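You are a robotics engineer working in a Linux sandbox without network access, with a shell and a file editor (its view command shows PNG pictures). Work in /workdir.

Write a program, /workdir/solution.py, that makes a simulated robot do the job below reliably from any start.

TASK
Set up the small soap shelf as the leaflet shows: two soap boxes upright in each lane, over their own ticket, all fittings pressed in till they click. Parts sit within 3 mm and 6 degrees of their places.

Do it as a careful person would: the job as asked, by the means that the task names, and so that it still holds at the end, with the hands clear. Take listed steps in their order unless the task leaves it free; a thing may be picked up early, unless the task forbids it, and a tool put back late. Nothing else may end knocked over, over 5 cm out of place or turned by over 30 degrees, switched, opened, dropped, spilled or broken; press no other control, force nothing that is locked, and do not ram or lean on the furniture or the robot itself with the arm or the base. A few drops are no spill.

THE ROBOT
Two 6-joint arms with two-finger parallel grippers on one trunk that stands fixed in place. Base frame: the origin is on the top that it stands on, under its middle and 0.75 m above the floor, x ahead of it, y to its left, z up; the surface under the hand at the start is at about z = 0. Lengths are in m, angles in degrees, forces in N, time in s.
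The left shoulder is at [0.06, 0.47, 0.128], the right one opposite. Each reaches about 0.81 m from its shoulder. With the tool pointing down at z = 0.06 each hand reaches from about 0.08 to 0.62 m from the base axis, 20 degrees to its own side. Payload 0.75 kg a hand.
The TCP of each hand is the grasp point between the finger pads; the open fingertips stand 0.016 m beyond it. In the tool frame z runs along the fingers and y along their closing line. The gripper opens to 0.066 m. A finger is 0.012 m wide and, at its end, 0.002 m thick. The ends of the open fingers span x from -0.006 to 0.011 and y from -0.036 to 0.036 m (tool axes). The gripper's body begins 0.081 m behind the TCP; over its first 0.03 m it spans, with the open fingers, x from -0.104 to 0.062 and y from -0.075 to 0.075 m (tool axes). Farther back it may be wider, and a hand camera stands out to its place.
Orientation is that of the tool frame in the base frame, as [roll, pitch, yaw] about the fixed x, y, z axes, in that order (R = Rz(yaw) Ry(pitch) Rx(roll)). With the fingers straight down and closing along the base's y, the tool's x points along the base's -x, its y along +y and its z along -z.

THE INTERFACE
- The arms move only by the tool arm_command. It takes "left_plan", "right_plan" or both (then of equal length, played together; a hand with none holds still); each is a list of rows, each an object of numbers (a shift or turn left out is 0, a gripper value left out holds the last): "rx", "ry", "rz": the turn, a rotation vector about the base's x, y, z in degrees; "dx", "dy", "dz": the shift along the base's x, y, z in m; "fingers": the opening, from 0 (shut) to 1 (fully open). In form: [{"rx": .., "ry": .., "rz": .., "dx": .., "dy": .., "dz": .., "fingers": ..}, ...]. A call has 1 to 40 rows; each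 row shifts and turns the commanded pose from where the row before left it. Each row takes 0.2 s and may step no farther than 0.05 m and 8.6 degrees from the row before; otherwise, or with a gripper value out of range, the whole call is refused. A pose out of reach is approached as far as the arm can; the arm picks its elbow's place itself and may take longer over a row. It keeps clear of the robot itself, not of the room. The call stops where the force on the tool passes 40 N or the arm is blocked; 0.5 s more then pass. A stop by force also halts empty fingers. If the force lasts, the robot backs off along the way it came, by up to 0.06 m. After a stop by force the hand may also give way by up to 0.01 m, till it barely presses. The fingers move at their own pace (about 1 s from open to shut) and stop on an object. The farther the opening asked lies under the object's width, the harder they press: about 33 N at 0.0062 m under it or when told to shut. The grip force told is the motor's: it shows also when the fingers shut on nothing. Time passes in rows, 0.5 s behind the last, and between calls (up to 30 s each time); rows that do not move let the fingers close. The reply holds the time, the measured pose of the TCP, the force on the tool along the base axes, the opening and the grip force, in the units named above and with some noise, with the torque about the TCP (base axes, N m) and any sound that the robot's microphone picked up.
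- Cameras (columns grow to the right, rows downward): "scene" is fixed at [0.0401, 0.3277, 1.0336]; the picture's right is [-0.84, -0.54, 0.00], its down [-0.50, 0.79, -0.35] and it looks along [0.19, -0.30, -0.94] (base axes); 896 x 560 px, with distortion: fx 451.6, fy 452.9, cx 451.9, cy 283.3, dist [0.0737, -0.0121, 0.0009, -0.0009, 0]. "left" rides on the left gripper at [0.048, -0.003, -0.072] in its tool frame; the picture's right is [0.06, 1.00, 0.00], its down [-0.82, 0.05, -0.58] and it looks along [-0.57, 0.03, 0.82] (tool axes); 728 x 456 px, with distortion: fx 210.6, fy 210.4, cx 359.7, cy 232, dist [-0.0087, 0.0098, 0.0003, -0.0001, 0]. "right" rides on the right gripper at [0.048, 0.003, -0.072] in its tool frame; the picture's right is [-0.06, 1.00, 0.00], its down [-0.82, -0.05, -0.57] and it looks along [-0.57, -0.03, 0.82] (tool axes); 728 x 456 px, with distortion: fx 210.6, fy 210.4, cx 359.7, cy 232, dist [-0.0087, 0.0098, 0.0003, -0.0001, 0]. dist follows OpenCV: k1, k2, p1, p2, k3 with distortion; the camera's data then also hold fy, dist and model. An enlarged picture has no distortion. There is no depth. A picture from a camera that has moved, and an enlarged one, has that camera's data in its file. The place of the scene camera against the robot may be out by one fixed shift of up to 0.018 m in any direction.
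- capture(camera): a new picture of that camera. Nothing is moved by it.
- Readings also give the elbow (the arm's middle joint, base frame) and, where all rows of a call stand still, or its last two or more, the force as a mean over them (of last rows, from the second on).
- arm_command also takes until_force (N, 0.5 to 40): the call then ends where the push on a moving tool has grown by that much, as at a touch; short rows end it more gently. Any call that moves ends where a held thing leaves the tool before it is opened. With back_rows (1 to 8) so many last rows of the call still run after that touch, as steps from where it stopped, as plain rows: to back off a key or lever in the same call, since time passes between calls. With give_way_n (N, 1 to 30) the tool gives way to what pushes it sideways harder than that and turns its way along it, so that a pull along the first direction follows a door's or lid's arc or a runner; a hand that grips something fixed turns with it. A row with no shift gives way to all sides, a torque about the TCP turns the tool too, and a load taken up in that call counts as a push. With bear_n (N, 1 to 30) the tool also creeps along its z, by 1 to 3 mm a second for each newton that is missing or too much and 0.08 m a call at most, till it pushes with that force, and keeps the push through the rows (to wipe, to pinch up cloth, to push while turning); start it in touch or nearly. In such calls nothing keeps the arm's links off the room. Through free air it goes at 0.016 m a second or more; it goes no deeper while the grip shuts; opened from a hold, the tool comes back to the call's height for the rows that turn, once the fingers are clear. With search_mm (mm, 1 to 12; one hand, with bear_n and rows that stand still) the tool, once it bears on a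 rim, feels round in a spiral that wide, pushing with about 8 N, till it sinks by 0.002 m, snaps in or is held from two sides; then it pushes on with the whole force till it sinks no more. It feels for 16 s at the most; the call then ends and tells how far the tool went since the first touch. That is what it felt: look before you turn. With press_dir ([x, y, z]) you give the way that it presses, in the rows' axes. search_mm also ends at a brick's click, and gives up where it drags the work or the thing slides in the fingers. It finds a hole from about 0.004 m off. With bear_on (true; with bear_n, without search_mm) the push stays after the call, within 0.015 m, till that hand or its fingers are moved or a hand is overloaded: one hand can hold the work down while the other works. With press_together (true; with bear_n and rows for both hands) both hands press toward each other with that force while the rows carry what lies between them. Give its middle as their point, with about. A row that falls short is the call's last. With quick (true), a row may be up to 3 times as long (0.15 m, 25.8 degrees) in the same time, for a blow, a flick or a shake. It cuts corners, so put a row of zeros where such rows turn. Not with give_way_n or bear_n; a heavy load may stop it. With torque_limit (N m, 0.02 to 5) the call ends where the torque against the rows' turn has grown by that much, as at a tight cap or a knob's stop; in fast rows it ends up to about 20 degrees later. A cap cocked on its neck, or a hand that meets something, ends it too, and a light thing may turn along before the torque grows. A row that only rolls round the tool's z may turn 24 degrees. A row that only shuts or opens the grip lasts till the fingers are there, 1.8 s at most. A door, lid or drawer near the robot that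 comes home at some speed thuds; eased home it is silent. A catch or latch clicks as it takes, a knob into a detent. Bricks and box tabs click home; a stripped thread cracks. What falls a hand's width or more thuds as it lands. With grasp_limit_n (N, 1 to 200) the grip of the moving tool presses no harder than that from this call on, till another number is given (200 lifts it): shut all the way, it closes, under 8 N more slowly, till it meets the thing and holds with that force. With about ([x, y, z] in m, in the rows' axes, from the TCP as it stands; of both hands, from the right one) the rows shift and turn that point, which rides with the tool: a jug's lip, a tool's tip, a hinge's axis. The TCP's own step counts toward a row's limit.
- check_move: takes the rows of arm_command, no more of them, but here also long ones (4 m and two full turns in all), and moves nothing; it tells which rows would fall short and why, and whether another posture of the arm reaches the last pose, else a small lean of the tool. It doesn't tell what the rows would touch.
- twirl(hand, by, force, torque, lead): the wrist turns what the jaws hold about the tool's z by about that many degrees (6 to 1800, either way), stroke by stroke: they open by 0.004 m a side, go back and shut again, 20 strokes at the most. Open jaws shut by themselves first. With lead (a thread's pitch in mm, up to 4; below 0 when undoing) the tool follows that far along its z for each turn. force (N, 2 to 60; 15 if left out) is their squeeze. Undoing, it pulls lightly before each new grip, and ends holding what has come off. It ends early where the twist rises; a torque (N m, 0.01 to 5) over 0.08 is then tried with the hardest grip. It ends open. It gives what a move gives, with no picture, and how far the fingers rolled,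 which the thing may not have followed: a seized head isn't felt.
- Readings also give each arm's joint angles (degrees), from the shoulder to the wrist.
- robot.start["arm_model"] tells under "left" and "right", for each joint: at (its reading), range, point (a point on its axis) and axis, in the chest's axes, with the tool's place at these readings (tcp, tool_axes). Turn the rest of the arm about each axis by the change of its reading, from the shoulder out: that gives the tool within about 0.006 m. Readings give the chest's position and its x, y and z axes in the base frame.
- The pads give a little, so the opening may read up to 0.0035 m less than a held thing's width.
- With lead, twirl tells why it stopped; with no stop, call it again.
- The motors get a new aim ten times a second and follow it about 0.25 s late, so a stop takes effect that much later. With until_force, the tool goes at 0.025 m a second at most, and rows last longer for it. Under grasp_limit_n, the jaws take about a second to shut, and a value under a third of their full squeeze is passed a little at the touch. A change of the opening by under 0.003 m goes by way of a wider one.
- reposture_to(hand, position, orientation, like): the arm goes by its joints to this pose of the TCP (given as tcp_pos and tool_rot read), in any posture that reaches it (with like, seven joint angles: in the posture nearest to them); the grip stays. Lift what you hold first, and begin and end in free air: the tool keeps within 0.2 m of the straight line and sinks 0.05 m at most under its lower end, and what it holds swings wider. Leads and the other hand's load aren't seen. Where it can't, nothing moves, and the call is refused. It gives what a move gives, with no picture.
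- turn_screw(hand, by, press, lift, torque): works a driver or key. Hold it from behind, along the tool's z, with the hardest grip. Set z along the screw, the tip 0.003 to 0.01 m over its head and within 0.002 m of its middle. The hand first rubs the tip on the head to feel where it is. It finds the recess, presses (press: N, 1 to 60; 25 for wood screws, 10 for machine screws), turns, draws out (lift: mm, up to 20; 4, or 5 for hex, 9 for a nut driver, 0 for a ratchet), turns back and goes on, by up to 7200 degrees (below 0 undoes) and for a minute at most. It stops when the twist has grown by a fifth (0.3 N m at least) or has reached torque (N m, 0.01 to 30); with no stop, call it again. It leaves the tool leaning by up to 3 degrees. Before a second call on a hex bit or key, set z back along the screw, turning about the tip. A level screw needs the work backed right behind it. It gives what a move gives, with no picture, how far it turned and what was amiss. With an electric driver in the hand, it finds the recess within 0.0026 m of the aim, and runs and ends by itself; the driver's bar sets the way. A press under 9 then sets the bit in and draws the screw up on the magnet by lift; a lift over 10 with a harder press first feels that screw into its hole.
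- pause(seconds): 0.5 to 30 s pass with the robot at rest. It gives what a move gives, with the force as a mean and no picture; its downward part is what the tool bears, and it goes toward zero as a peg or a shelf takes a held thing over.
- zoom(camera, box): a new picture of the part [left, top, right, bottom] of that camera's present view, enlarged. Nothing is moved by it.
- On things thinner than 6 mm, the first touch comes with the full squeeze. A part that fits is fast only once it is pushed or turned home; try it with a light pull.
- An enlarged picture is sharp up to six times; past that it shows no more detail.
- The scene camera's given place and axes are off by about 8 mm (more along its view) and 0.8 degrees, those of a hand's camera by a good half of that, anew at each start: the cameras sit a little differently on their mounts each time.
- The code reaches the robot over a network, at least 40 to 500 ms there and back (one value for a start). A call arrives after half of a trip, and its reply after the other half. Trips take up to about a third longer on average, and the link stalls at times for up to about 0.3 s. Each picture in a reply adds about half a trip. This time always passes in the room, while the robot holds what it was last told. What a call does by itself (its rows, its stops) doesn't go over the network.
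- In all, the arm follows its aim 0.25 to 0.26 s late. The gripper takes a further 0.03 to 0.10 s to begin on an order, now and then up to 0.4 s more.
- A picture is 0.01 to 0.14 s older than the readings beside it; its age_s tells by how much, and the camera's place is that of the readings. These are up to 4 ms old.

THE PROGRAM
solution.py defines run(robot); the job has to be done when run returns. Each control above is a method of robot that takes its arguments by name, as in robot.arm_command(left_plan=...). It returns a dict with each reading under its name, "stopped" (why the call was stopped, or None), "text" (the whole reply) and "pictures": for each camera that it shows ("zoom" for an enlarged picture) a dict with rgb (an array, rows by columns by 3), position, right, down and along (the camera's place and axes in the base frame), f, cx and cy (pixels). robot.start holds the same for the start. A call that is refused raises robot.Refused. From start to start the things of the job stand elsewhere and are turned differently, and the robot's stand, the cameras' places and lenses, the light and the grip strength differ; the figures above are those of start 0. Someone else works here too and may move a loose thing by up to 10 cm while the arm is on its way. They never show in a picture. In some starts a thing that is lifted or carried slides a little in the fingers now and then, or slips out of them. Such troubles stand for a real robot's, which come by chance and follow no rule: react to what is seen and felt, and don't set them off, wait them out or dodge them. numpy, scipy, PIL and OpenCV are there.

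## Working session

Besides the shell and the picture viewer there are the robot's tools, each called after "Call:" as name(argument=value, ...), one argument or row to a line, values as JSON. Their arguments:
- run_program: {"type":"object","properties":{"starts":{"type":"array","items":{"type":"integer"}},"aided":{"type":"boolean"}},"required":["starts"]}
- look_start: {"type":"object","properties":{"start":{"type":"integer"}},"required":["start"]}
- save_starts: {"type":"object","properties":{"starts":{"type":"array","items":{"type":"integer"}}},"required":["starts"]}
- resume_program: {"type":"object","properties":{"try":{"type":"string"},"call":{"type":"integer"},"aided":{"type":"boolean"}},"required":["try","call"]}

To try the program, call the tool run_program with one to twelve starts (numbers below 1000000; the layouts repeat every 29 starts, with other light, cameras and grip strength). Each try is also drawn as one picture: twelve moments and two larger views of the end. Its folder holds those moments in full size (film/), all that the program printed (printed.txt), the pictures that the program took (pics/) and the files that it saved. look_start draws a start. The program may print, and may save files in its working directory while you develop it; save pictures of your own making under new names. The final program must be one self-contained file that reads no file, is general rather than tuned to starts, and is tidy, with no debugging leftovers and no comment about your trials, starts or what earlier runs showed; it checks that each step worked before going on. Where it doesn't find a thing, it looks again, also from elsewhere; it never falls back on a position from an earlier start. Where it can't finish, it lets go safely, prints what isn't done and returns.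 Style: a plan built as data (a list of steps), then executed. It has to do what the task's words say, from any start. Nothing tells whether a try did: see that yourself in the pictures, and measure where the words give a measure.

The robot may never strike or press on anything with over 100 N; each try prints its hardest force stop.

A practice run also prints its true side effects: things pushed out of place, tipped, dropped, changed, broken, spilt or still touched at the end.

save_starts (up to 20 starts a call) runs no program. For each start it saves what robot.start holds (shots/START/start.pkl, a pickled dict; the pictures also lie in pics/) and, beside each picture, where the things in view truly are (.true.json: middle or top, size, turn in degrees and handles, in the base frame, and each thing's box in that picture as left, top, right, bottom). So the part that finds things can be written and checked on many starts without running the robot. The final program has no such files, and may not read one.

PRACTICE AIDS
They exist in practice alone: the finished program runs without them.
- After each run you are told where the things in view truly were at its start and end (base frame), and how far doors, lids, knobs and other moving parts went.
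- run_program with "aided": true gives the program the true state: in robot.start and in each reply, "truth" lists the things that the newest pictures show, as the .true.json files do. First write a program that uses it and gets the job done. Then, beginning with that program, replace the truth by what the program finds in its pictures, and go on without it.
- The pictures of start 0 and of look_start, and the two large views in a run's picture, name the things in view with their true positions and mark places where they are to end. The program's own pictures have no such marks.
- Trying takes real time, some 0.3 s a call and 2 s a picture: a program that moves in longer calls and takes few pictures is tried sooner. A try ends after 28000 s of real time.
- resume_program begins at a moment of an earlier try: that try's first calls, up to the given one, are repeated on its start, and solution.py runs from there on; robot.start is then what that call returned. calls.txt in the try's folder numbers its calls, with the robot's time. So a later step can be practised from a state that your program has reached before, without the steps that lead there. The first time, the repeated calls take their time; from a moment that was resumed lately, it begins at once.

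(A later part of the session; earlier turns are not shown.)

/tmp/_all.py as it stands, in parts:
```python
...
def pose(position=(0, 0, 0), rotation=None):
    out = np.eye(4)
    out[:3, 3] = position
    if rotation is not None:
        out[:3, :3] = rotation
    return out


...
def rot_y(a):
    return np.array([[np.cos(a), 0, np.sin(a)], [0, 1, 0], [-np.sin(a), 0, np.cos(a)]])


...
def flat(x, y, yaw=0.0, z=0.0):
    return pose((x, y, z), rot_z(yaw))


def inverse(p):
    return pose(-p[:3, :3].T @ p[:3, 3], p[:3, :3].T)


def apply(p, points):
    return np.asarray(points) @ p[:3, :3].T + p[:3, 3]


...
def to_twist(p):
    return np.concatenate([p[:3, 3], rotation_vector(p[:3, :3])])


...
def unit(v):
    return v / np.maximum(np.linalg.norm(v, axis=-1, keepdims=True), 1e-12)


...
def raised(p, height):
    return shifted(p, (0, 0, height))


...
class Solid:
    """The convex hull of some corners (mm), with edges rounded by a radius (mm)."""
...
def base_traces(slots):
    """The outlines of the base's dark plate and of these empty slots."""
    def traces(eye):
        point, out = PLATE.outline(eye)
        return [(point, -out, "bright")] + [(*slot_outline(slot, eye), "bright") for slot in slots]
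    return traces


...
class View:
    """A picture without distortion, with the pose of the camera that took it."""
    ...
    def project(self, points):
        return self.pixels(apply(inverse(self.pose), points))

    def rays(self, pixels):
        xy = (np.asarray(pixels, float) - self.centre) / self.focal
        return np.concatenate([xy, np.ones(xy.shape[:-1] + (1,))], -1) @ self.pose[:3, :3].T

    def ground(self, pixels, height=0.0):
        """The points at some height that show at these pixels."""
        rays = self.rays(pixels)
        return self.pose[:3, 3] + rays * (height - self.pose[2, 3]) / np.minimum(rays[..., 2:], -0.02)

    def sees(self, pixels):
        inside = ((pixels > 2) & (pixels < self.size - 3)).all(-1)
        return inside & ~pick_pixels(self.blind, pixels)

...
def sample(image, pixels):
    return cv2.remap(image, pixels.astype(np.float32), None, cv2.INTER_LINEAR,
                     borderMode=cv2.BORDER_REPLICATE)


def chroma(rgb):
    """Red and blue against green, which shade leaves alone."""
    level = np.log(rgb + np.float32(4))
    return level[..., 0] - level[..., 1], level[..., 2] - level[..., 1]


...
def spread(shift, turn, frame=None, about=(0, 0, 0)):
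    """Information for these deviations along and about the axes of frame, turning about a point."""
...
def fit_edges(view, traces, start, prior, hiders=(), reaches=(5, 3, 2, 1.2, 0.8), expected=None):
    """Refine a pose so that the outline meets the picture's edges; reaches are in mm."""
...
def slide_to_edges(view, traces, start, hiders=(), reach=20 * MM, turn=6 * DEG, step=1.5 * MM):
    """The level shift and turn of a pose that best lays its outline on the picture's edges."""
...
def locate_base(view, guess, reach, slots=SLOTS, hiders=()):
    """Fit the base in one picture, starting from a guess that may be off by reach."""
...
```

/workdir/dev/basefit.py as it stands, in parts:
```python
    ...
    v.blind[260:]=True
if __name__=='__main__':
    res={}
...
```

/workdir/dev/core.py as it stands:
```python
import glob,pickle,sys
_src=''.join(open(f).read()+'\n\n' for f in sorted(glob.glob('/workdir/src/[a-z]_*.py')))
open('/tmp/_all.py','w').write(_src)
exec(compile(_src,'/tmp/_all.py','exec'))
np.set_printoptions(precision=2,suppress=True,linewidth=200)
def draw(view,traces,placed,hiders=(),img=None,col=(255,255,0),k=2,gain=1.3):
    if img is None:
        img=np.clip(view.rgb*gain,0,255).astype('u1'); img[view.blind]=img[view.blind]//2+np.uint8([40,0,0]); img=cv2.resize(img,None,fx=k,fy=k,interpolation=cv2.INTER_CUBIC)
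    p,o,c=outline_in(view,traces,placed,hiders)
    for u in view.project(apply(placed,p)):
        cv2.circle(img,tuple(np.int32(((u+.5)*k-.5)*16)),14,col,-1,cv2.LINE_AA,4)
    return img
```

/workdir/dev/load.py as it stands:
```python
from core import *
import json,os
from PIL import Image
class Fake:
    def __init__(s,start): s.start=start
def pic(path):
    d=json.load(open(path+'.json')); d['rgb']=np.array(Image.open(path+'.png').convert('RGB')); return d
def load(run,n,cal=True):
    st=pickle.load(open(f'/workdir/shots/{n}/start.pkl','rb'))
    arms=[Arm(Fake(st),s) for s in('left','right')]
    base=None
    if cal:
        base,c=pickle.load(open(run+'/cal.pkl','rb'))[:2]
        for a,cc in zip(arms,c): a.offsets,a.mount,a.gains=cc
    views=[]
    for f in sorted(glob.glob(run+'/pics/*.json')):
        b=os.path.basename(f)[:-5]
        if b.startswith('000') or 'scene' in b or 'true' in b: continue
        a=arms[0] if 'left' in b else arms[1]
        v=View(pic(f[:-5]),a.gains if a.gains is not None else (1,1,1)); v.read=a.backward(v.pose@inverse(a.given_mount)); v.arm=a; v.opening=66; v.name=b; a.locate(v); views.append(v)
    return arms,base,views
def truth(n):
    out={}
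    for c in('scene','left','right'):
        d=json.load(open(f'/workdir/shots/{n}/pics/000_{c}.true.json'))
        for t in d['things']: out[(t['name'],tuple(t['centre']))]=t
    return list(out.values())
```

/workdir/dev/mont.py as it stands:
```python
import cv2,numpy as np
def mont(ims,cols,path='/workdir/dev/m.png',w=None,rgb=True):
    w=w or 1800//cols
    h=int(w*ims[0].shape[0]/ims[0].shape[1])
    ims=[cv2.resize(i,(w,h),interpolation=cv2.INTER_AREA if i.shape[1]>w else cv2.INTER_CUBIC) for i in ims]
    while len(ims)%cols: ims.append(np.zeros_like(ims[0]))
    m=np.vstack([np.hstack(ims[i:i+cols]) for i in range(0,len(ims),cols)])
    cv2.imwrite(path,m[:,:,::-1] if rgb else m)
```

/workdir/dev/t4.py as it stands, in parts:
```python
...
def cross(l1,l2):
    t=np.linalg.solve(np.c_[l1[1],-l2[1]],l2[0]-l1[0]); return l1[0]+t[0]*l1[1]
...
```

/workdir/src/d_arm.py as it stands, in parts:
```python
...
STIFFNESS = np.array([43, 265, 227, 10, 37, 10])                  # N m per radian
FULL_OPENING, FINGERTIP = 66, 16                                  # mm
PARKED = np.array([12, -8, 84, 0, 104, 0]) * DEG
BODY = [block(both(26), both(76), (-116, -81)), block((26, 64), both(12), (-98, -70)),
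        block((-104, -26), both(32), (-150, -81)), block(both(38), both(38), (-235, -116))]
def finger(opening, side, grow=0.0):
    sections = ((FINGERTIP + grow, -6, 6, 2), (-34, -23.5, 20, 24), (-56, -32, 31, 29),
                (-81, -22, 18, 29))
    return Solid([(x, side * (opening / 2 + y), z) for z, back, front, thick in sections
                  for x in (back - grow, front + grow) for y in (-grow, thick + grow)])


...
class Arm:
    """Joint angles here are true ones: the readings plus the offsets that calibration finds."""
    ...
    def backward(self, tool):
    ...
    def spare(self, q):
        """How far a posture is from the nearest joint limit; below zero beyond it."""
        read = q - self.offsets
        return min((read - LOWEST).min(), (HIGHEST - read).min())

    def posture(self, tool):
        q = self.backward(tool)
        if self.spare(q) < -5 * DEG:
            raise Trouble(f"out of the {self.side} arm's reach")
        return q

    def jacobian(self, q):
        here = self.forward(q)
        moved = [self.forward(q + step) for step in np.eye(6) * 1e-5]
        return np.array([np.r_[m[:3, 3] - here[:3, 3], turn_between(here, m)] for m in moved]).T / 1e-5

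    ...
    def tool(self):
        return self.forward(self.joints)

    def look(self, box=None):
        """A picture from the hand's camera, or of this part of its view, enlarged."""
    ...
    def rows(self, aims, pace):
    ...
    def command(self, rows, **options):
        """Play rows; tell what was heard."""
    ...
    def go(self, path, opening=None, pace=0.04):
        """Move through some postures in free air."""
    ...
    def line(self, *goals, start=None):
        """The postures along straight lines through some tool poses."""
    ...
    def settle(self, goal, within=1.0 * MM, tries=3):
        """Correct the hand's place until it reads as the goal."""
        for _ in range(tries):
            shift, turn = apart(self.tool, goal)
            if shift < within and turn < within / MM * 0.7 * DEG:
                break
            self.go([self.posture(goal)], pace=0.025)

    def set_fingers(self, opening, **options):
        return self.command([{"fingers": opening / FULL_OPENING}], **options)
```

```bash
cd /workdir; python3 - <<'E'
import re
s=open('src/d_arm.py').read()
s=s.replace('''    sections = ((FINGERTIP + grow, -6, 6, 2), (-34, -23.5, 20, 24), (-56, -32, 31, 29),
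                (-81, -22, 18, 29))
    return Solid([(x, side * (opening / 2 + y), z) for z, back, front, thick in sections
                  for x in (back - grow, front + grow) for y in (-grow, thick + grow)])''','''    sections = ((FINGERTIP + grow, -1.5, 9, 0, 2), (-34, -18.5, 20, 4, 23), (-56, -27, 31, 6, 29),
                (-81, -22, 18, 8, 29))
    return Solid([(x, side * (opening / 2 + y), z) for z, back, front, inner, outer in sections
                  for x in (back - grow, front + grow) for y in (inner - grow, outer + grow)])''')
s=s.replace("FULL_OPENING, FINGERTIP = 66, 16                                  # mm\n","FULL_OPENING, FINGERTIP = 66, 16                                  # mm\nTIPS = np.array([3.75, 0, FINGERTIP]) * MM                        # their middle, in the tool's frame\n")
open('src/d_arm.py','w').write(s)
E
tail -5 runs/010_start0/calls.txt
cat > dev/exp.py <<'E'
from load import *
import re
KIND={k.name:k for k in KINDS}
def tkind(name):
    name=name.replace('soap ','').replace('price ','').replace('lane ','')
    return KIND.get(name)
def setup(robot,run,n):
    arms=[Arm(robot,s) for s in('left','right')]
    base,c=pickle.load(open(run+'/cal.pkl','rb'))[:2]
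    for a,cc in zip(arms,c): a.offsets,a.mount,a.gains=cc
    things=[]
    for t in truth(n):
        k=tkind(t['name'])
        if k and t['tilt']==0: things.append([k,flat(*t['centre'][:2],t['yaw']*DEG)])
    return arms,base,things
def grasps(kind,grip,tilt=0):
    for s in(1,-1):
        y=np.eye(3)[grip.axis]*s; z=np.array([0,0,-1.]); R=np.c_[np.cross(y,z),y,z]@rot_y(tilt)
        yield pose(np.array(grip.tips)*MM-R@TIPS,R)
def zoom_on(arm,pts,margin=25):
    f,c=210.6,np.array([360,232])
    at=apply(inverse(arm.tool@arm.mount),pts); px=at[:,:2]/np.maximum(at[:,2:],.02)*f+c
    lo=np.maximum(px.min(0)-margin,0); hi=np.minimum(px.max(0)+margin,[728,456])
    return arm.look([int(lo[0]),int(lo[1]),int(hi[0]),int(hi[1])])
def refine(view,kind,guess,reach=10*MM):
    g=slide_to_edges(view,kind.traces,guess,(),reach,8*DEG)
    return fit_edges(view,kind.traces,g,spread([8*MM,8*MM,2*MM],[1*DEG,1*DEG,8*DEG]),(),(3,2,1.2,.8))
def show(name,*imgs):
    cv2.imwrite(name+'.png',imgs[0][:,:,::-1])
def tw(a,b): return to_twist(inverse(a)@b)/[MM,MM,MM,DEG,DEG,DEG]
def pick(arm,kind,placed,grip,target,tag,tilt=0):
    G=max(grasps(kind,grip,tilt),key=lambda G:min(arm.spare(arm.backward(p@G)) for p in(placed,target))-0.01*abs(arm.backward(target@G)[5]))
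    arm.go([arm.posture(raised(placed@G,.12))],opening=66)
    arm.go(arm.line(raised(placed@G,.045)))
    v=zoom_on(arm,apply(placed,kind.shape.corners)); f=refine(v,kind,placed); print('seen',f.support,f.count,tw(placed,f.pose))
    show(tag+'_a',draw(v,kind.traces,f.pose,k=1))
    placed=f.pose
    arm.go(arm.line(raised(placed@G,.032)),opening=grip.opening); arm.settle(raised(placed@G,.032))
    arm.go(arm.line(raised(placed@G,.008)),pace=.015); arm.go(arm.line(placed@G),pace=.015)
    print('at grasp',tw(placed@G,arm.tool),arm.force)
    arm.set_fingers(0); print('grip',arm.opening,arm.reply[arm.side+'_grip_force'],arm.force)
    held=inverse(arm.tool)@placed
    arm.go(arm.line(raised(arm.tool,.03),raised(arm.tool,.1)))
    held=measure(arm,kind,held,tag+'_b')
    print('held vs nominal',tw(inverse(G),held))
    return held
def measure(arm,kind,held,tag):
    v=zoom_on(arm,apply(arm.tool@held,kind.shape.corners))
    pr=spread([3*MM,1*MM,3*MM],[2*DEG,5*DEG,2*DEG],held[:3,:3].T,apply(inverse(held),TIPS))
    f=fit_edges(v,kind.traces,v.tool@held,pr,(),(4,3,2,1.2,.8)); new=inverse(v.tool)@f.pose
    print('held',round(f.support,2),f.count,tw(held,new)); show(tag,draw(v,kind.traces,f.pose,k=1))
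    return new
def push(arm,dz,n=1):
    J=arm.jacobian(arm.joints); dq=(J.T@[0,0,-1,0,0,0])/STIFFNESS; dq*=dz/-(J@dq)[2]
    aims=[arm.aim+dq*(k+1)/n for k in range(n)]; h=arm.command(arm.rows(aims,.02)); 
    if not arm.reply['stopped']: arm.aim=aims[-1]
    return h
def extra(text): return ' | '.join(l for l in text.split('\n') if not re.match(r'(left|right|chest|t:)',l))
def place(arm,kind,held,base,nominal,tag,slots=SLOTS,hiders=()):
    goal=base@nominal@inverse(held)
    arm.go([arm.posture(raised(goal,.1))]); arm.go(arm.line(raised(goal,.025)))
    held=measure(arm,kind,held,tag+'_c')
    v=arm.look(); hid=[(kind.shape,v.tool@held)]+list(hiders); f=locate_base(v,base,3*MM,slots,hid); print('base',f.support,f.count,tw(base@nominal,f.pose@nominal))
    show(tag+'_d',draw(v,base_traces(slots),f.pose,hid))
    seat=f.pose@nominal; goal=seat@inverse(held)
    for h in(.018,.012,.009,.004,0):
        arm.go(arm.line(raised(goal,h)),pace=.012); print(h,tw(seat,arm.tool@held),arm.force,extra(arm.reply['text']))
    for k in range(8):
        h=push(arm,.004); print('push',k,tw(seat,arm.tool@held),arm.force,arm.reply['stopped'],extra(h))
        if 'click' in h or arm.reply['stopped']: break
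    held=measure(arm,kind,held,tag+'_e'); print('seated',tw(seat,arm.tool@held))
    push(arm,-.004*(k+1),2); print('relaxed',tw(seat,arm.tool@held),arm.force)
    arm.set_fingers(22); arm.go(arm.line(raised(arm.tool,.03),raised(arm.tool,.1)))
E
cat > solution.py <<'E'
import sys; sys.path.insert(0,'/workdir/dev')
from exp import *
def run(robot):
    arms,base,things=setup(robot,'/workdir/runs/010_start0',0)
    L,R=arms
    k,p=[t for t in things if t[0] is DIVIDER and abs(t[1][0,3]-.296)<.002][0]
    nominal=flat(-42*MM,14*MM,0,13*MM)
    held=pick(L,k,p,k.grips[0],base@nominal,'d1')
    place(L,k,held,base,nominal,'d1')
E
```

```text
78 146.5 s arm_command
79 146.8 s capture
80 149.2 s arm_command
81 149.5 s capture
82 153.5 s arm_command
```

Call:
resume_program(
  try="010_start0",
  call=82,
)

```text
start 0: the program ran to its end; ended at 191 s after 31 calls; force stops 0; side effects: none; picture: runs/011_start0/film.png
truly, at the start (base frame, m): slotted shelf base middle [0.33, -0.019, 0.011], turned -90.0 degrees; lavender soap box middle [0.294, -0.375, 0.026], turned 21.0 degrees; lavender soap box middle [0.274, -0.288, 0.026], turned -55.0 degrees; olive soap box middle [0.404, -0.235, 0.026], turned 16.0 degrees; olive soap box middle [0.181, -0.235, 0.026], turned 59.0 degrees; orange soap box middle [0.403, -0.379, 0.026], turned -178.0 degrees; orange soap box middle [0.125, -0.002, 0.026], turned 143.0 degrees; lane divider middle [0.143, 0.122, 0.023], turned 163.0 degrees; lane divider middle [0.296, 0.225, 0.023], turned -61.0 degrees; lane divider middle [0.324, 0.343, 0.023], turned 91.0 degrees; lane divider middle [0.429, 0.247, 0.023], turned 39.0 degrees; front fence middle [0.579, 0.316, 0.014], turned 127.0 degrees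; back stop middle [0.106, 0.297, 0.028], turned 116.0 degrees; lavender price ticket middle [0.46, 0.13, 0.016], turned -96.0 degrees; front fence middle [0.203, 0.302, 0.014], turned 61.0 degrees; back stop middle [0.157, 0.341, 0.014], turned 28.0 degrees
truly, at the end (base frame, m): slotted shelf base middle [0.33, -0.019, 0.011], turned -90.0 degrees; lavender soap box middle [0.294, -0.375, 0.026], turned 21.0 degrees; lavender soap box middle [0.274, -0.288, 0.026], turned -55.0 degrees; olive soap box middle [0.404, -0.235, 0.026], turned 16.0 degrees; olive soap box middle [0.181, -0.235, 0.026], turned 59.0 degrees; orange soap box middle [0.403, -0.379, 0.026], turned -178.0 degrees; orange soap box middle [0.125, -0.002, 0.026], turned 143.0 degrees; lane divider middle [0.143, 0.122, 0.023], turned 163.0 degrees; lane divider middle [0.344, 0.023, 0.037], turned -90.0 degrees; lane divider middle [0.324, 0.343, 0.023], turned 91.0 degrees; lane divider middle [0.429, 0.247, 0.023], turned 39.0 degrees; front fence middle [0.579, 0.316, 0.014], turned 127.0 degrees; back stop middle [0.106, 0.297, 0.028], turned 116.0 degrees; lavender price ticket middle [0.46, 0.13, 0.016], turned -96.0 degrees; front fence middle [0.203, 0.302, 0.014], turned 61.0 degrees; back stop middle [0.157, 0.341, 0.014], turned 28.0 degrees
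seen 0.9057239057239057 269 [ 5.29  1.99 -0.49  0.31  0.37 -0.67]
at grasp [-0.18  0.01 -0.19 -0.28  0.29 -0.03] [ 1.1 -0.2  2.1]
grip 1.7 32.9 [ 1.  -0.4  6.2]
held 0.95 122 [ 0.06 -0.21  0.28  0.45 -0.39 -0.12]
held vs nominal [ 0.15 -0.17  0.89  0.23 -0.21  0.14]
held 0.98 123 [-0.32 -0.12  0.08 -0.12  0.46 -0.1 ]
base 0.6915887850467289 296 [-0.18  0.48  0.24  0.    0.13 -0.09]
0.018 [-0.72  0.72 17.72 -0.01  0.23 -0.13] [ 0.  -1.4  2.4] 
0.012 [-1.87  1.76 10.2  -0.06 -0.26  0.24] [ 0.9 -2.7  1.2] 
0.009 [-0.59  0.52 10.1   0.    0.33  0.01] [-3.7  7.7 -0.7] 
0.004 [ 1.24 -0.09  5.92  0.12 -0.28  0.25] [ 1.6 -0.3  6.8] 
0 [ 1.16 -0.19  5.63  0.33 -0.31  0.06] [ 0.1  2.  14.7] 
push 0 [ 0.96 -0.23  5.44  0.43 -0.32 -0.03] [-1.6  4.7 14.3] None 
push 1 [ 0.14 -1.23 -0.02  0.07 -0.07 -0.22] [ 2.4  0.  13.6] None heard: snap
push 2 [ 0.14 -1.23 -0.02  0.07 -0.07 -0.22] [ 1.7 -0.9 19.8] None 
push 3 [ 0.1  -1.18  0.01  0.16 -0.18 -0.21] [ 3.1 -3.2 22.8] None 
push 4 [ 0.1  -1.18  0.01  0.16 -0.18 -0.21] [-1.3  4.7 18.2] None 
push 5 [ 0.1  -1.07  0.11  0.17 -0.18 -0.31] [ 1.7  0.8 22. ] None 
push 6 [ 0.1  -1.07  0.11  0.17 -0.18 -0.31] [ 2.4 -1.4 27.4] None 
push 7 [ 0.01 -1.07  0.01  0.17 -0.18 -0.41] [ 2.7 -4.1 30.6] None 
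held 1.0 123 [-0.07  0.2   0.05  0.42  0.31  0.41]
seated [-0.56 -0.55  0.52  0.59  0.14 -0.03]
relaxed [ 0.14 -0.97 -0.04  0.59  0.13 -0.01] [-2.6  5.8  5.7]
```

```bash
cd /workdir/dev; cat > mm.py <<'E'
import sys,glob,cv2,numpy as np
from mont import mont
fs=[f for p in sys.argv[2:] for f in sorted(glob.glob(p))]
cols=int(sys.argv[1]); W=1700//cols; H=int(W*.66); ims=[]
for f in fs:
    i=cv2.imread(f); s=min(W/i.shape[1],H/i.shape[0]); i=cv2.resize(i,None,fx=s,fy=s,interpolation=cv2.INTER_AREA)
    c=np.zeros((H,W,3),'u1'); c[:i.shape[0],:i.shape[1]]=i[:H,:W]; cv2.putText(c,f.split('/')[-1][:-4],(4,16),0,.55,(0,255,255),1,cv2.LINE_AA); ims.append(c)
mont(ims,cols,w=W,rgb=False)
E
python3 mm.py 3 '../runs/011_start0/d1_*.png' '../runs/011_start0/film/*11*'; ls ../runs/011_start0/film; cat ../runs/011_start0/calls.txt | tail -32 | tr '\n' ';'
```

```text
00_0s.png
01_11s.png
02_35s.png
03_49s.png
04_61s.png
05_76s.png
06_100s.png
07_113s.png
08_130s.png
09_146s.png
10_177s.png
11_191s.png
82 153.5 s arm_command;83 157.7 s arm_command;84 159.2 s arm_command;85 159.5 s zoom;86 161.3 s arm_command;87 162.2 s arm_command;88 163.6 s arm_command;89 164.6 s arm_command;90 165.9 s arm_command;91 167.9 s arm_command;92 168.2 s zoom;93 170.5 s arm_command;94 172.3 s arm_command;95 172.7 s zoom;96 173.2 s capture;97 174.4 s arm_command;98 175.4 s arm_command;99 176.4 s arm_command;100 177.4 s arm_command;101 178.4 s arm_command;102 179.3 s arm_command;103 180.3 s arm_command;104 181.3 s arm_command;105 182.3 s arm_command;106 183.2 s arm_command;107 184.3 s arm_command;108 185.2 s arm_command;109 186.2 s arm_command;110 186.5 s zoom;111 187.8 s arm_command;112 189.2 s arm_command;113 191.1 s arm_command;
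```

View /workdir/dev/m.png

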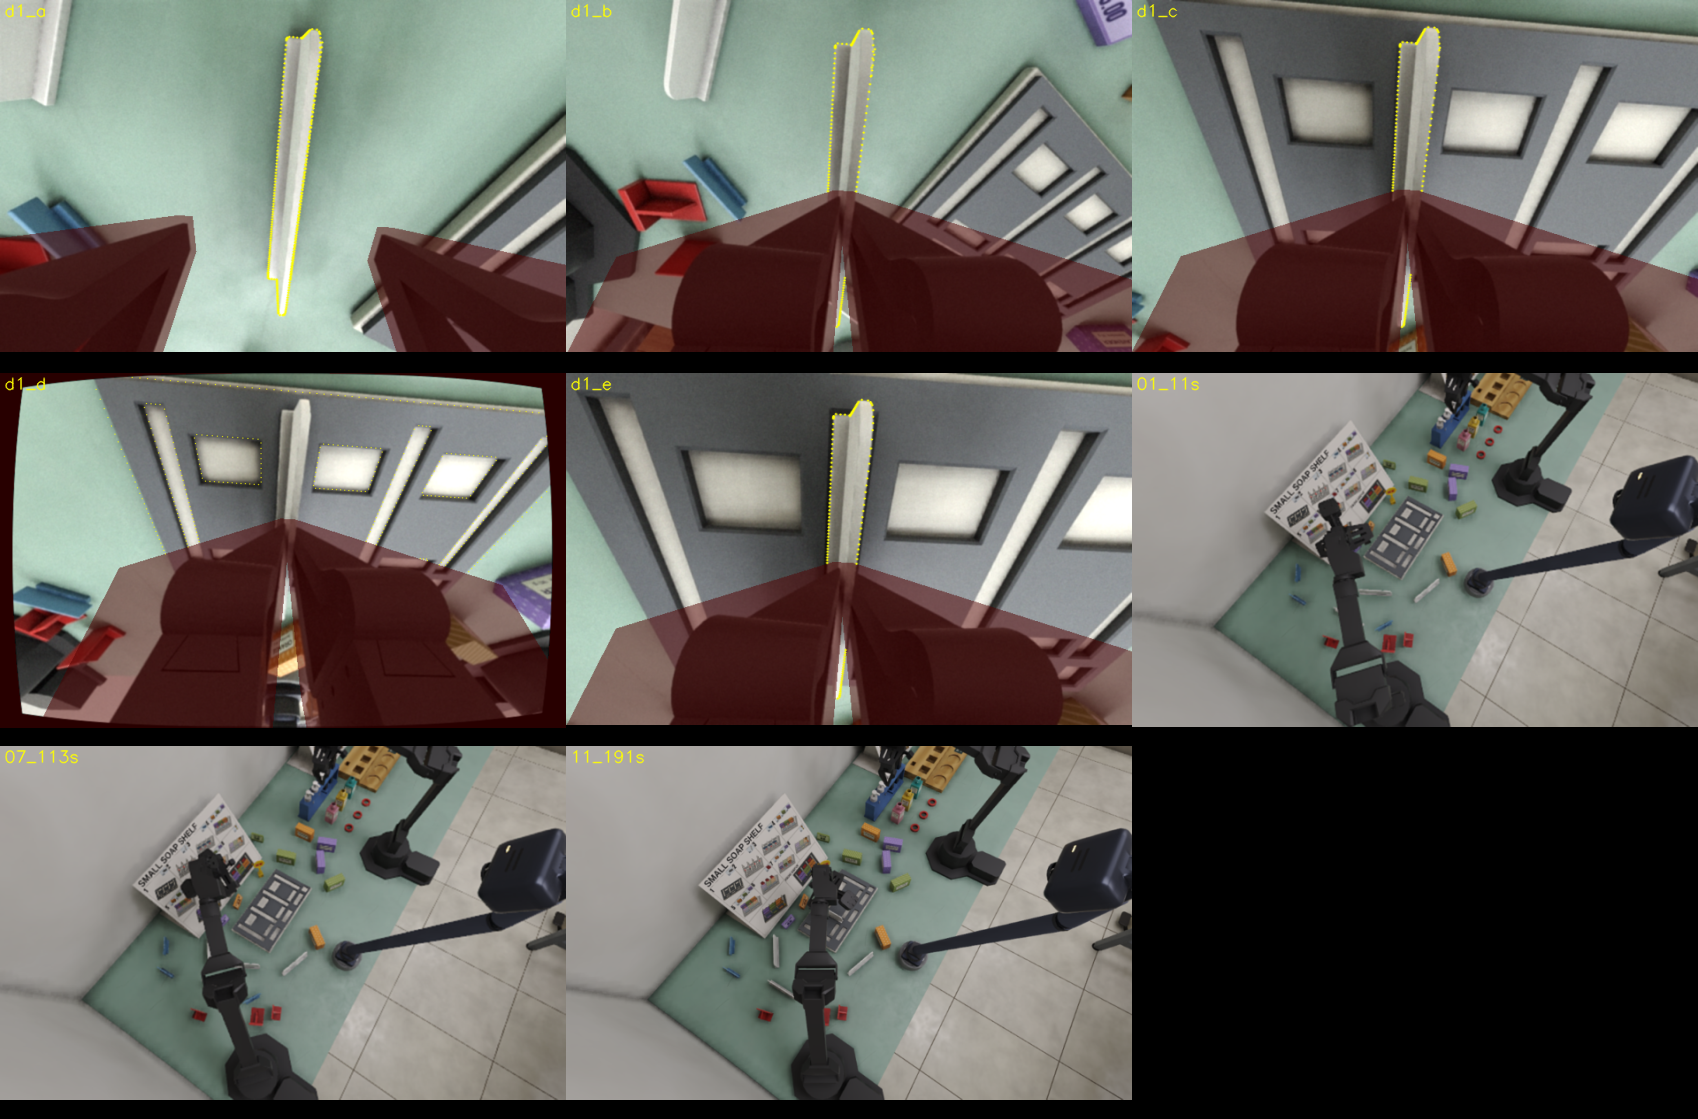

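```bash
cd /workdir/dev; cat > t5.py <<'E'
from load import *
from mont import mont
def top(view,cell=.003,x=(-.12,.85),y=(-.75,.85)):
    g=np.stack(np.meshgrid(np.arange(x[1],x[0],-cell),np.arange(y[1],y[0],-cell),[0],indexing='ij'),-1)[:,:,0]
    px=view.project(g); im=np.clip(sample(view.rgb,px)*1.25,0,255).astype('u1'); im[~view.sees(px)]=0
    for X in(0,.2,.4,.6): cv2.line(im,(0,int((x[1]-X)/cell)),(8,int((x[1]-X)/cell)),(255,255,0),1)
    im[int((x[1]-.6)/cell),::6]=(255,0,0); im[::6,int((y[1]-.6)/cell)]=(255,0,0)
    return im
if __name__=='__main__':
    ims=[]
    for n in range(20):
        v=View(pic(f'/workdir/shots/{n}/pics/000_scene')); im=top(v); cv2.putText(im,str(n),(5,25),0,.9,(255,255,0),2); ims.append(im)
    mont(ims,4,w=500)
E
python3 t5.py
```

```text
(no output)
```

View /workdir/dev/m.png

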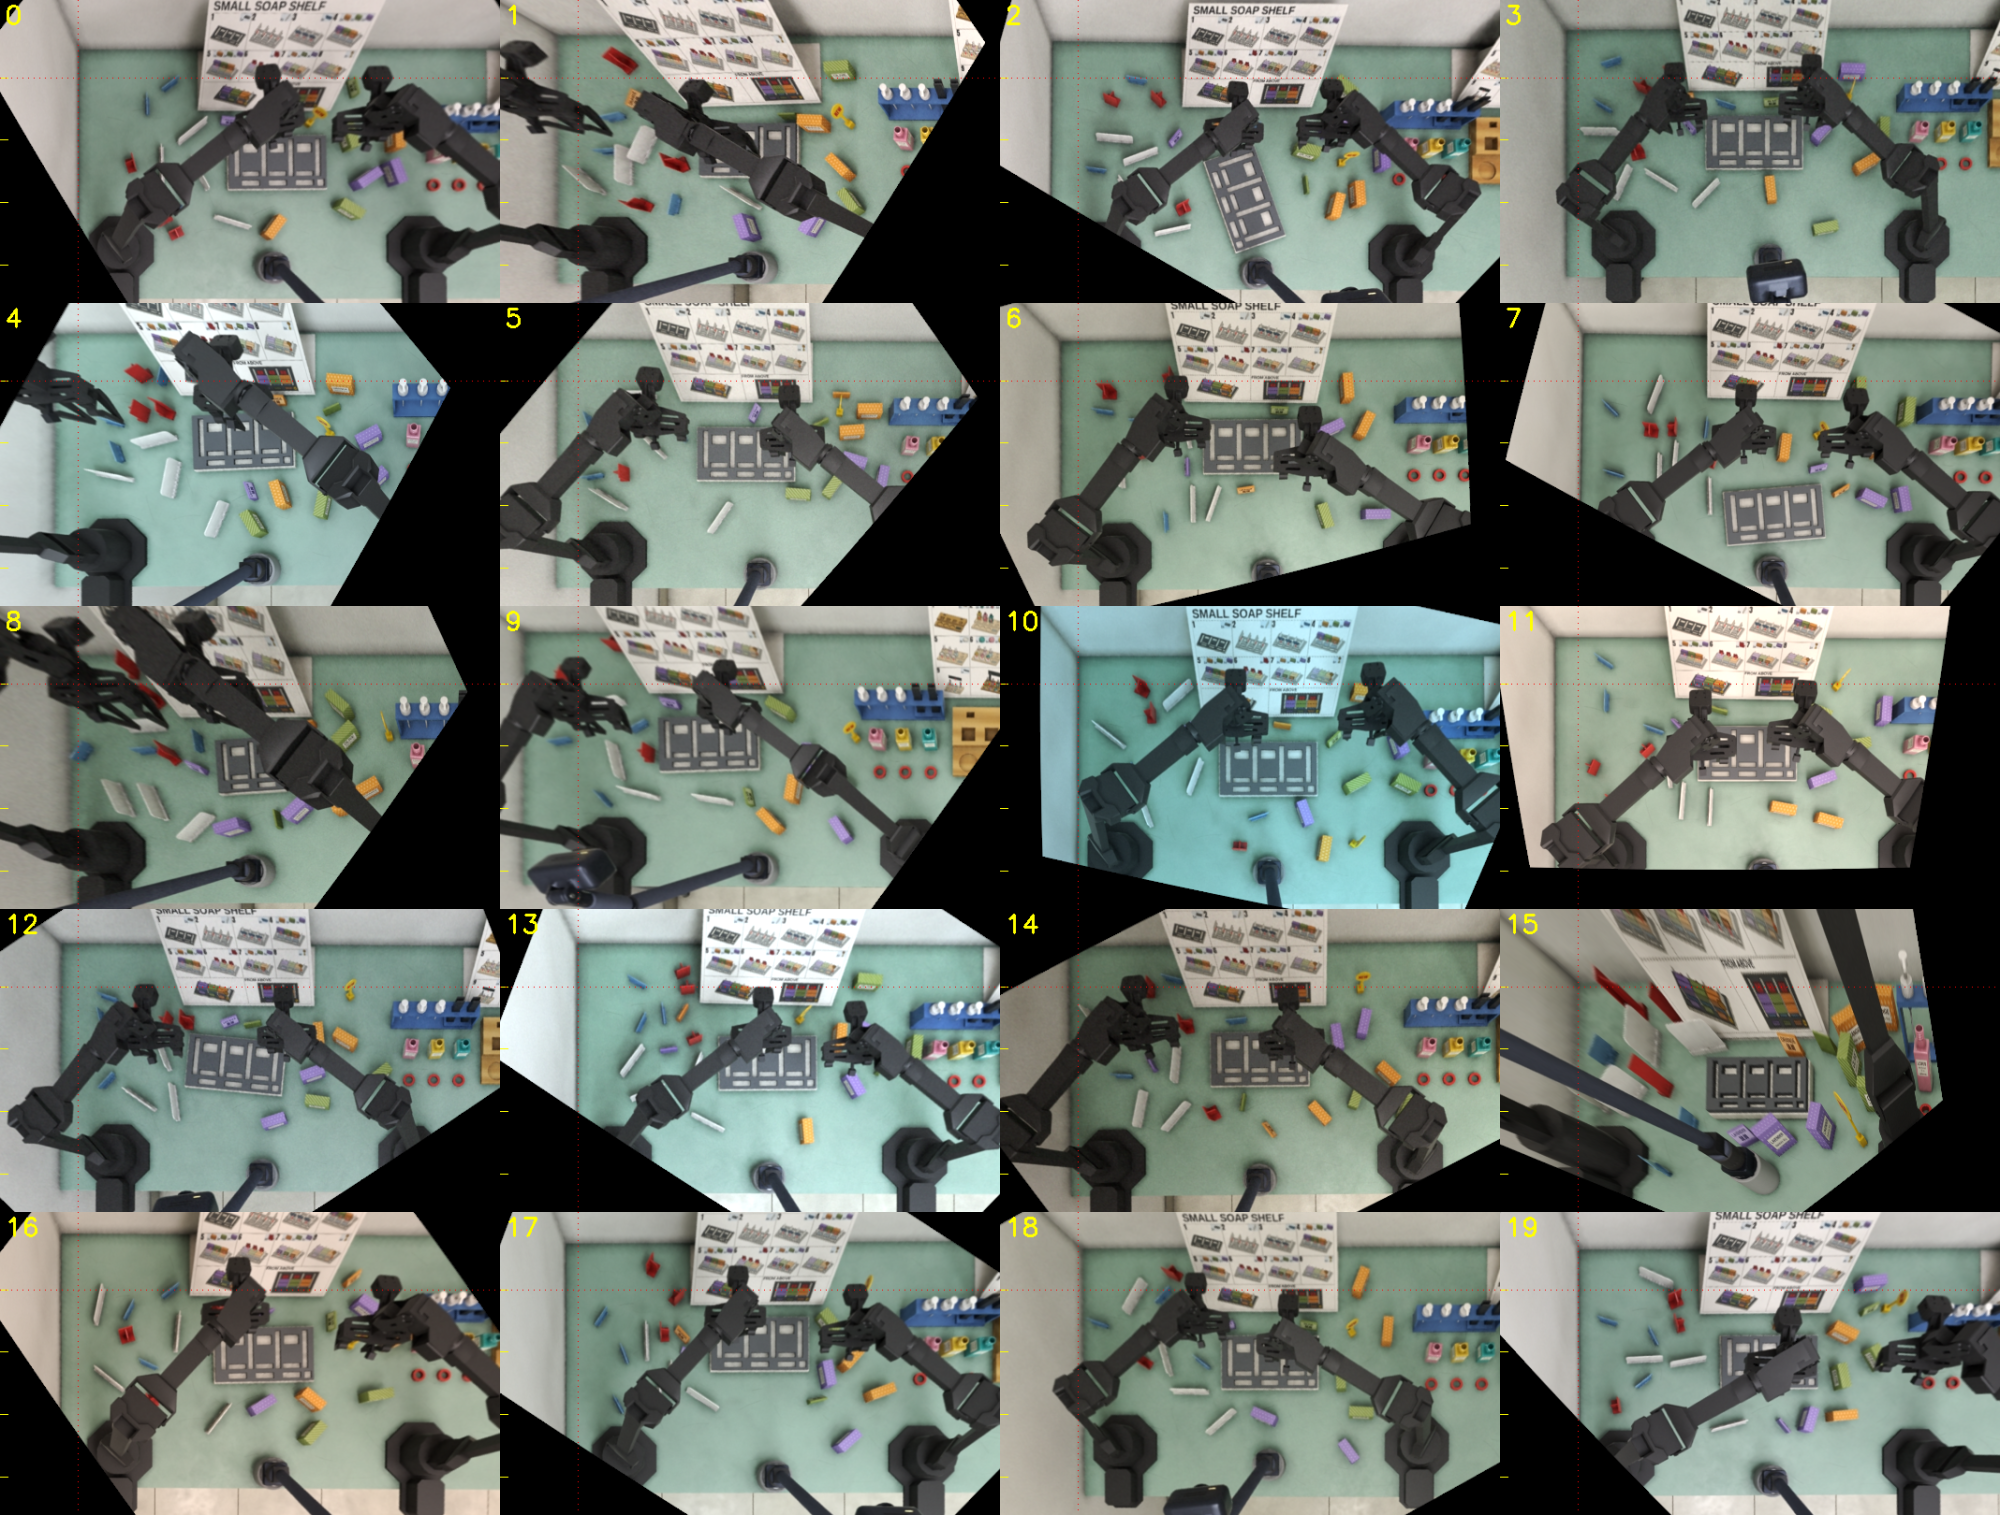

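```bash
cd /workdir/dev; python3 - <<'E'
from load import *
for n in range(20):
    T=truth(n); print(n,len(T),[(t['name'],t['tilt'],t['centre']) for t in T if t['tilt']],[ (t['name'],t['centre'],t['size'],t['yaw']) for t in T if not any(k in t['name'] for k in('box','divider','fence','stop','ticket','base'))])
E
cat > t6.py <<'E'
from load import *
from mont import mont
arms,base,views=load('/workdir/runs/010_start0',0)
ims=[]
for v in views[:26]:
    im=np.clip(v.rgb*1.2,0,255).astype('u1'); cv2.putText(im,v.name,(5,25),0,.9,(255,255,0),2); ims.append(im)
mont(ims[:9]+ims[13:24],4,w=480)
E
python3 t6.py
```

```text
0 16 [('back stop', 90, [0.157, 0.341, 0.014])] []
1 16 [] []
2 16 [] []
3 16 [] []
4 16 [] []
5 16 [] []
6 16 [] []
7 16 [] []
8 16 [] []
9 16 [] []
10 16 [] []
11 16 [] []
12 16 [] []
13 16 [] []
14 16 [] []
15 16 [] []
16 16 [] []
17 16 [] []
18 16 [] []
19 16 [] []
```

View /workdir/dev/m.png

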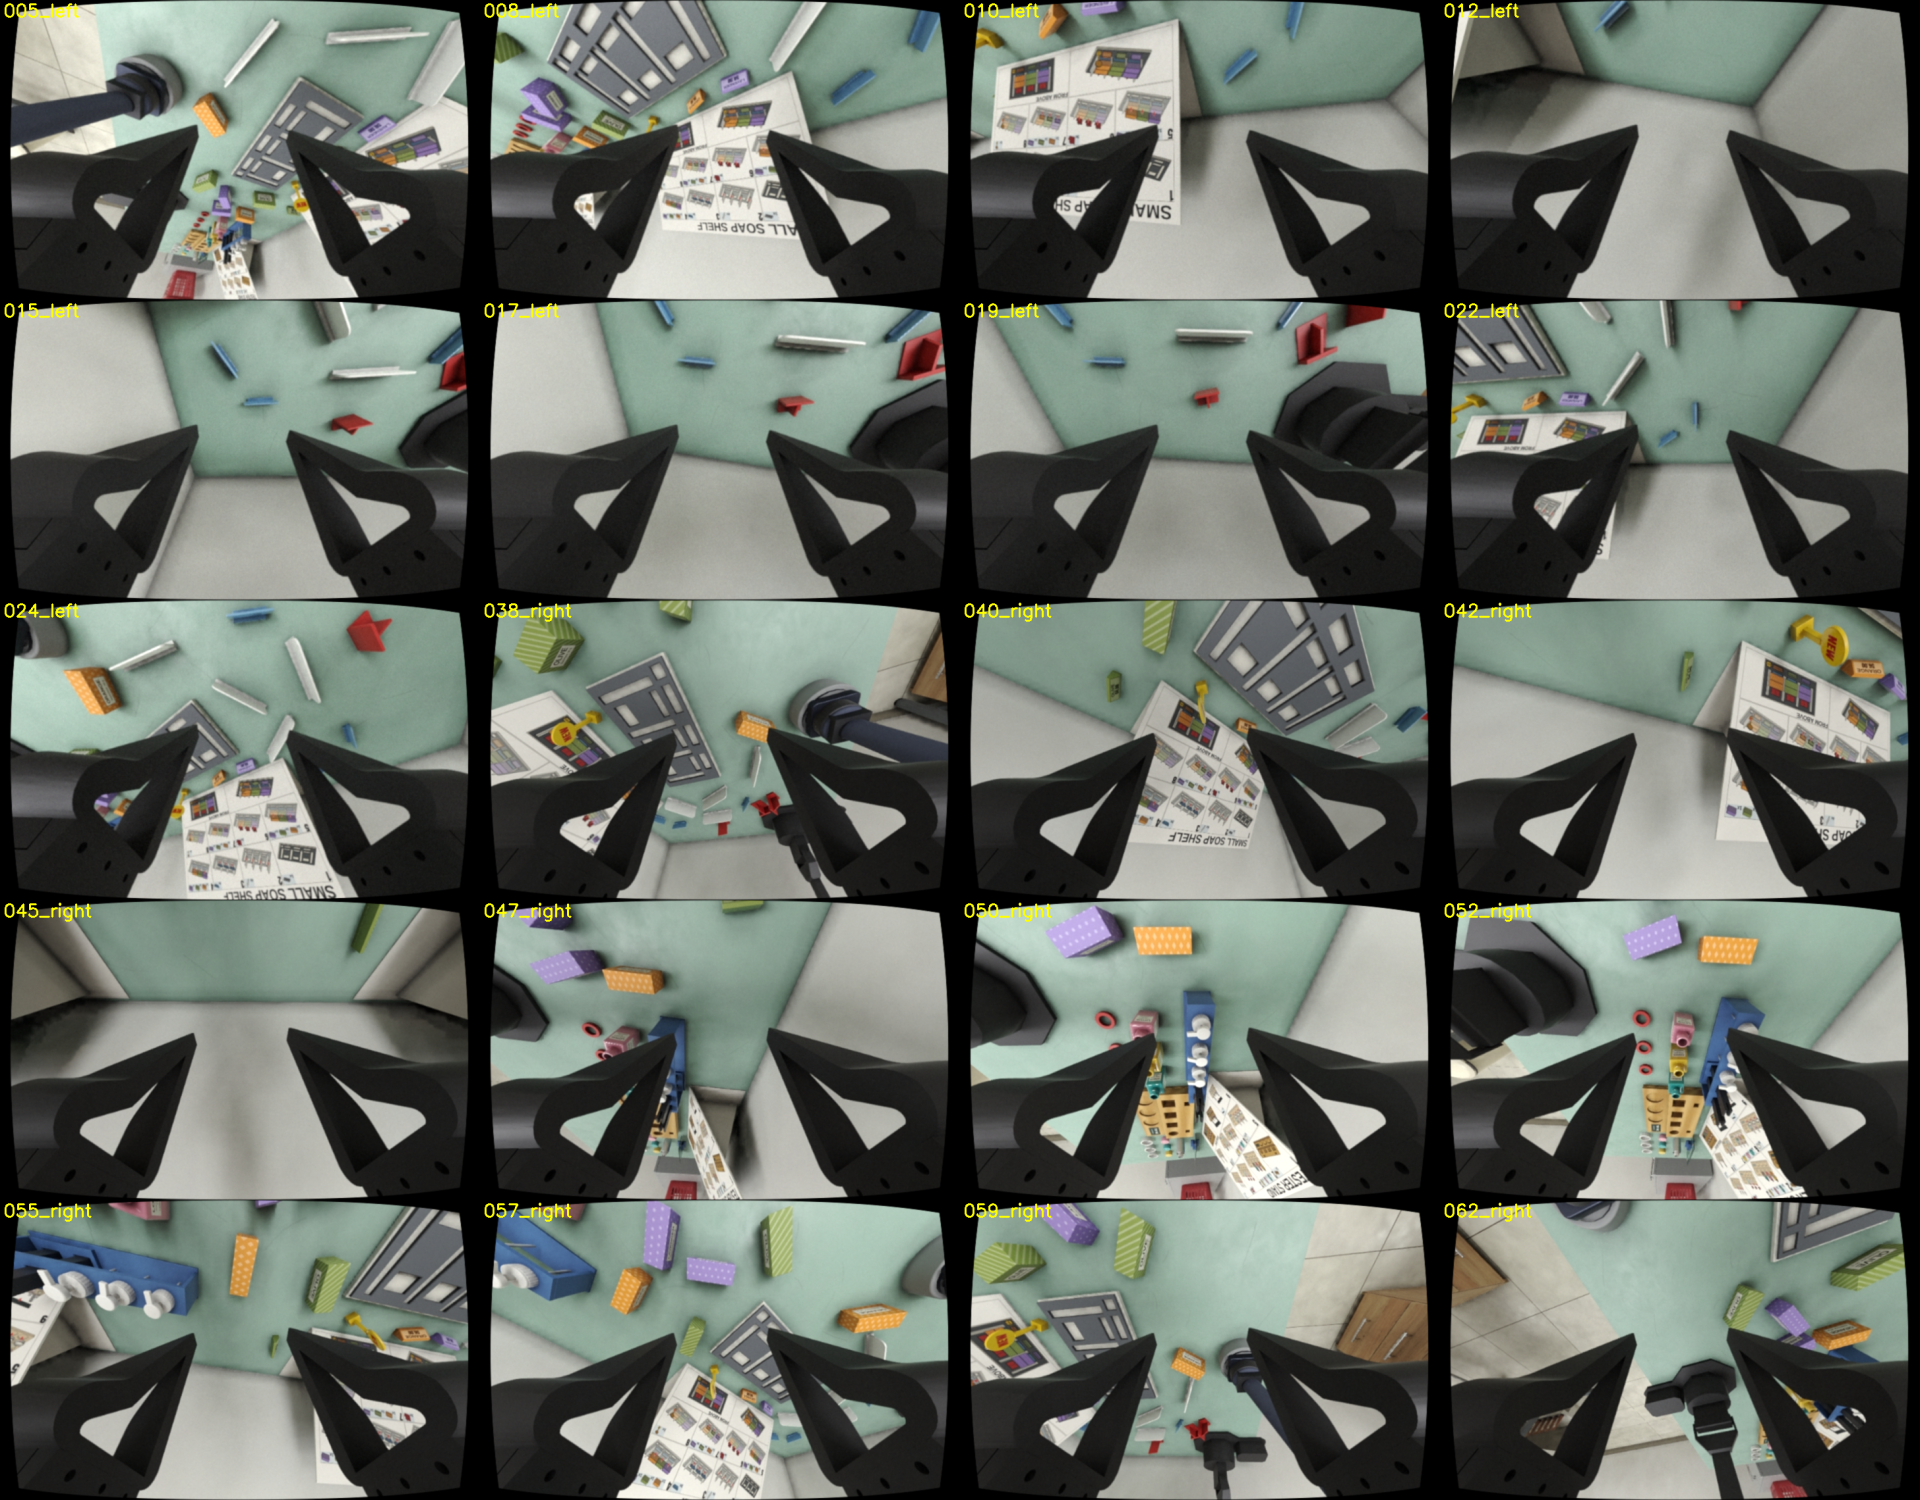

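```bash
cd /workdir/dev; python3 - <<'E'
from load import *
arms,base,views=load('/workdir/runs/010_start0',0)
V={v.name:v for v in views}
k=728/480
def px(name,x,y,col,row): return V[name],np.array([(x-col*480)*k,(y-row*300)*k])
def tri(*obs):
    A=0;b=0
    for v,p in obs:
        d=unit(v.rays(p)); M=np.eye(3)-np.outer(d,d); A=A+M; b=b+M@v.pose[:3,3]
    return np.linalg.solve(A,b)
print('foot L',V['010_left'].ground(px('010_left',1178,20,2,0)[1]),V['008_left'].ground(px('008_left',793,72,1,0)[1]))
print('foot R',V['042_right'].ground(px('042_right',1743,642,3,2)[1]))
S=View(pic('/workdir/shots/0/pics/000_scene'))
d=json.load(open('/workdir/shots/0/pics/000_scene.json')); K=np.array([[d['f'],0,d['cx']],[0,d['fy'],d['cy']],[0,0,1]])
ud=lambda p:cv2.undistortPoints(np.float32([[p]]),K,np.array(d['dist']),P=K)[0,0]
print('top L',tri(px('010_left',1180,224,2,0),(S,ud((210,220)))))
print('top R',tri(px('042_right',1716,840,3,2),px('040_right',1141,843,2,2),(S,ud((346,75)))))
E
```

```text
foot L [0.51 0.22 0.  ] [0.51 0.22 0.  ]
foot R [ 0.5  -0.19  0.  ]
top L [0.65 0.22 0.26]
top R [ 0.63 -0.17  0.27]
```

```bash
cd /workdir/dev; cat > t7.py <<'E'
from load import *
from mont import mont
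ims=[]
for n in (0,2,9,16,17):
    arms,base,views=load(f'/workdir/runs/010_start{n}',n)
    for side in(0,1):
        H=np.zeros((200,200))
        for v in views:
            if v.arm is not arms[side]: continue
            r,b=chroma(v.rgb); m=~v.blind&(v.rgb[...,1]>35)
            H+=np.histogram2d(-b[m],r[m],200,[[-.3,.5],[-.5,.3]])[0]
        im=cv2.applyColorMap(np.uint8(np.clip(np.log10(H+1)/5,0,1)*255),cv2.COLORMAP_JET)[:,:,::-1].copy(); im=cv2.resize(im,(400,400),interpolation=0)
        for t in np.arange(-.5,.31,.1): 
            im[::6,min(399,int((t+.5)*500))]=255; im[min(399,int((-t+.3)*500)),::6]=255
        im[:,250]=255; im[150]=255
        ims.append(im)
    v=views[7]; r,b=chroma(v.rgb)
mont(ims,5,w=380)
E
python3 t7.py
```

```text
(no output)
```

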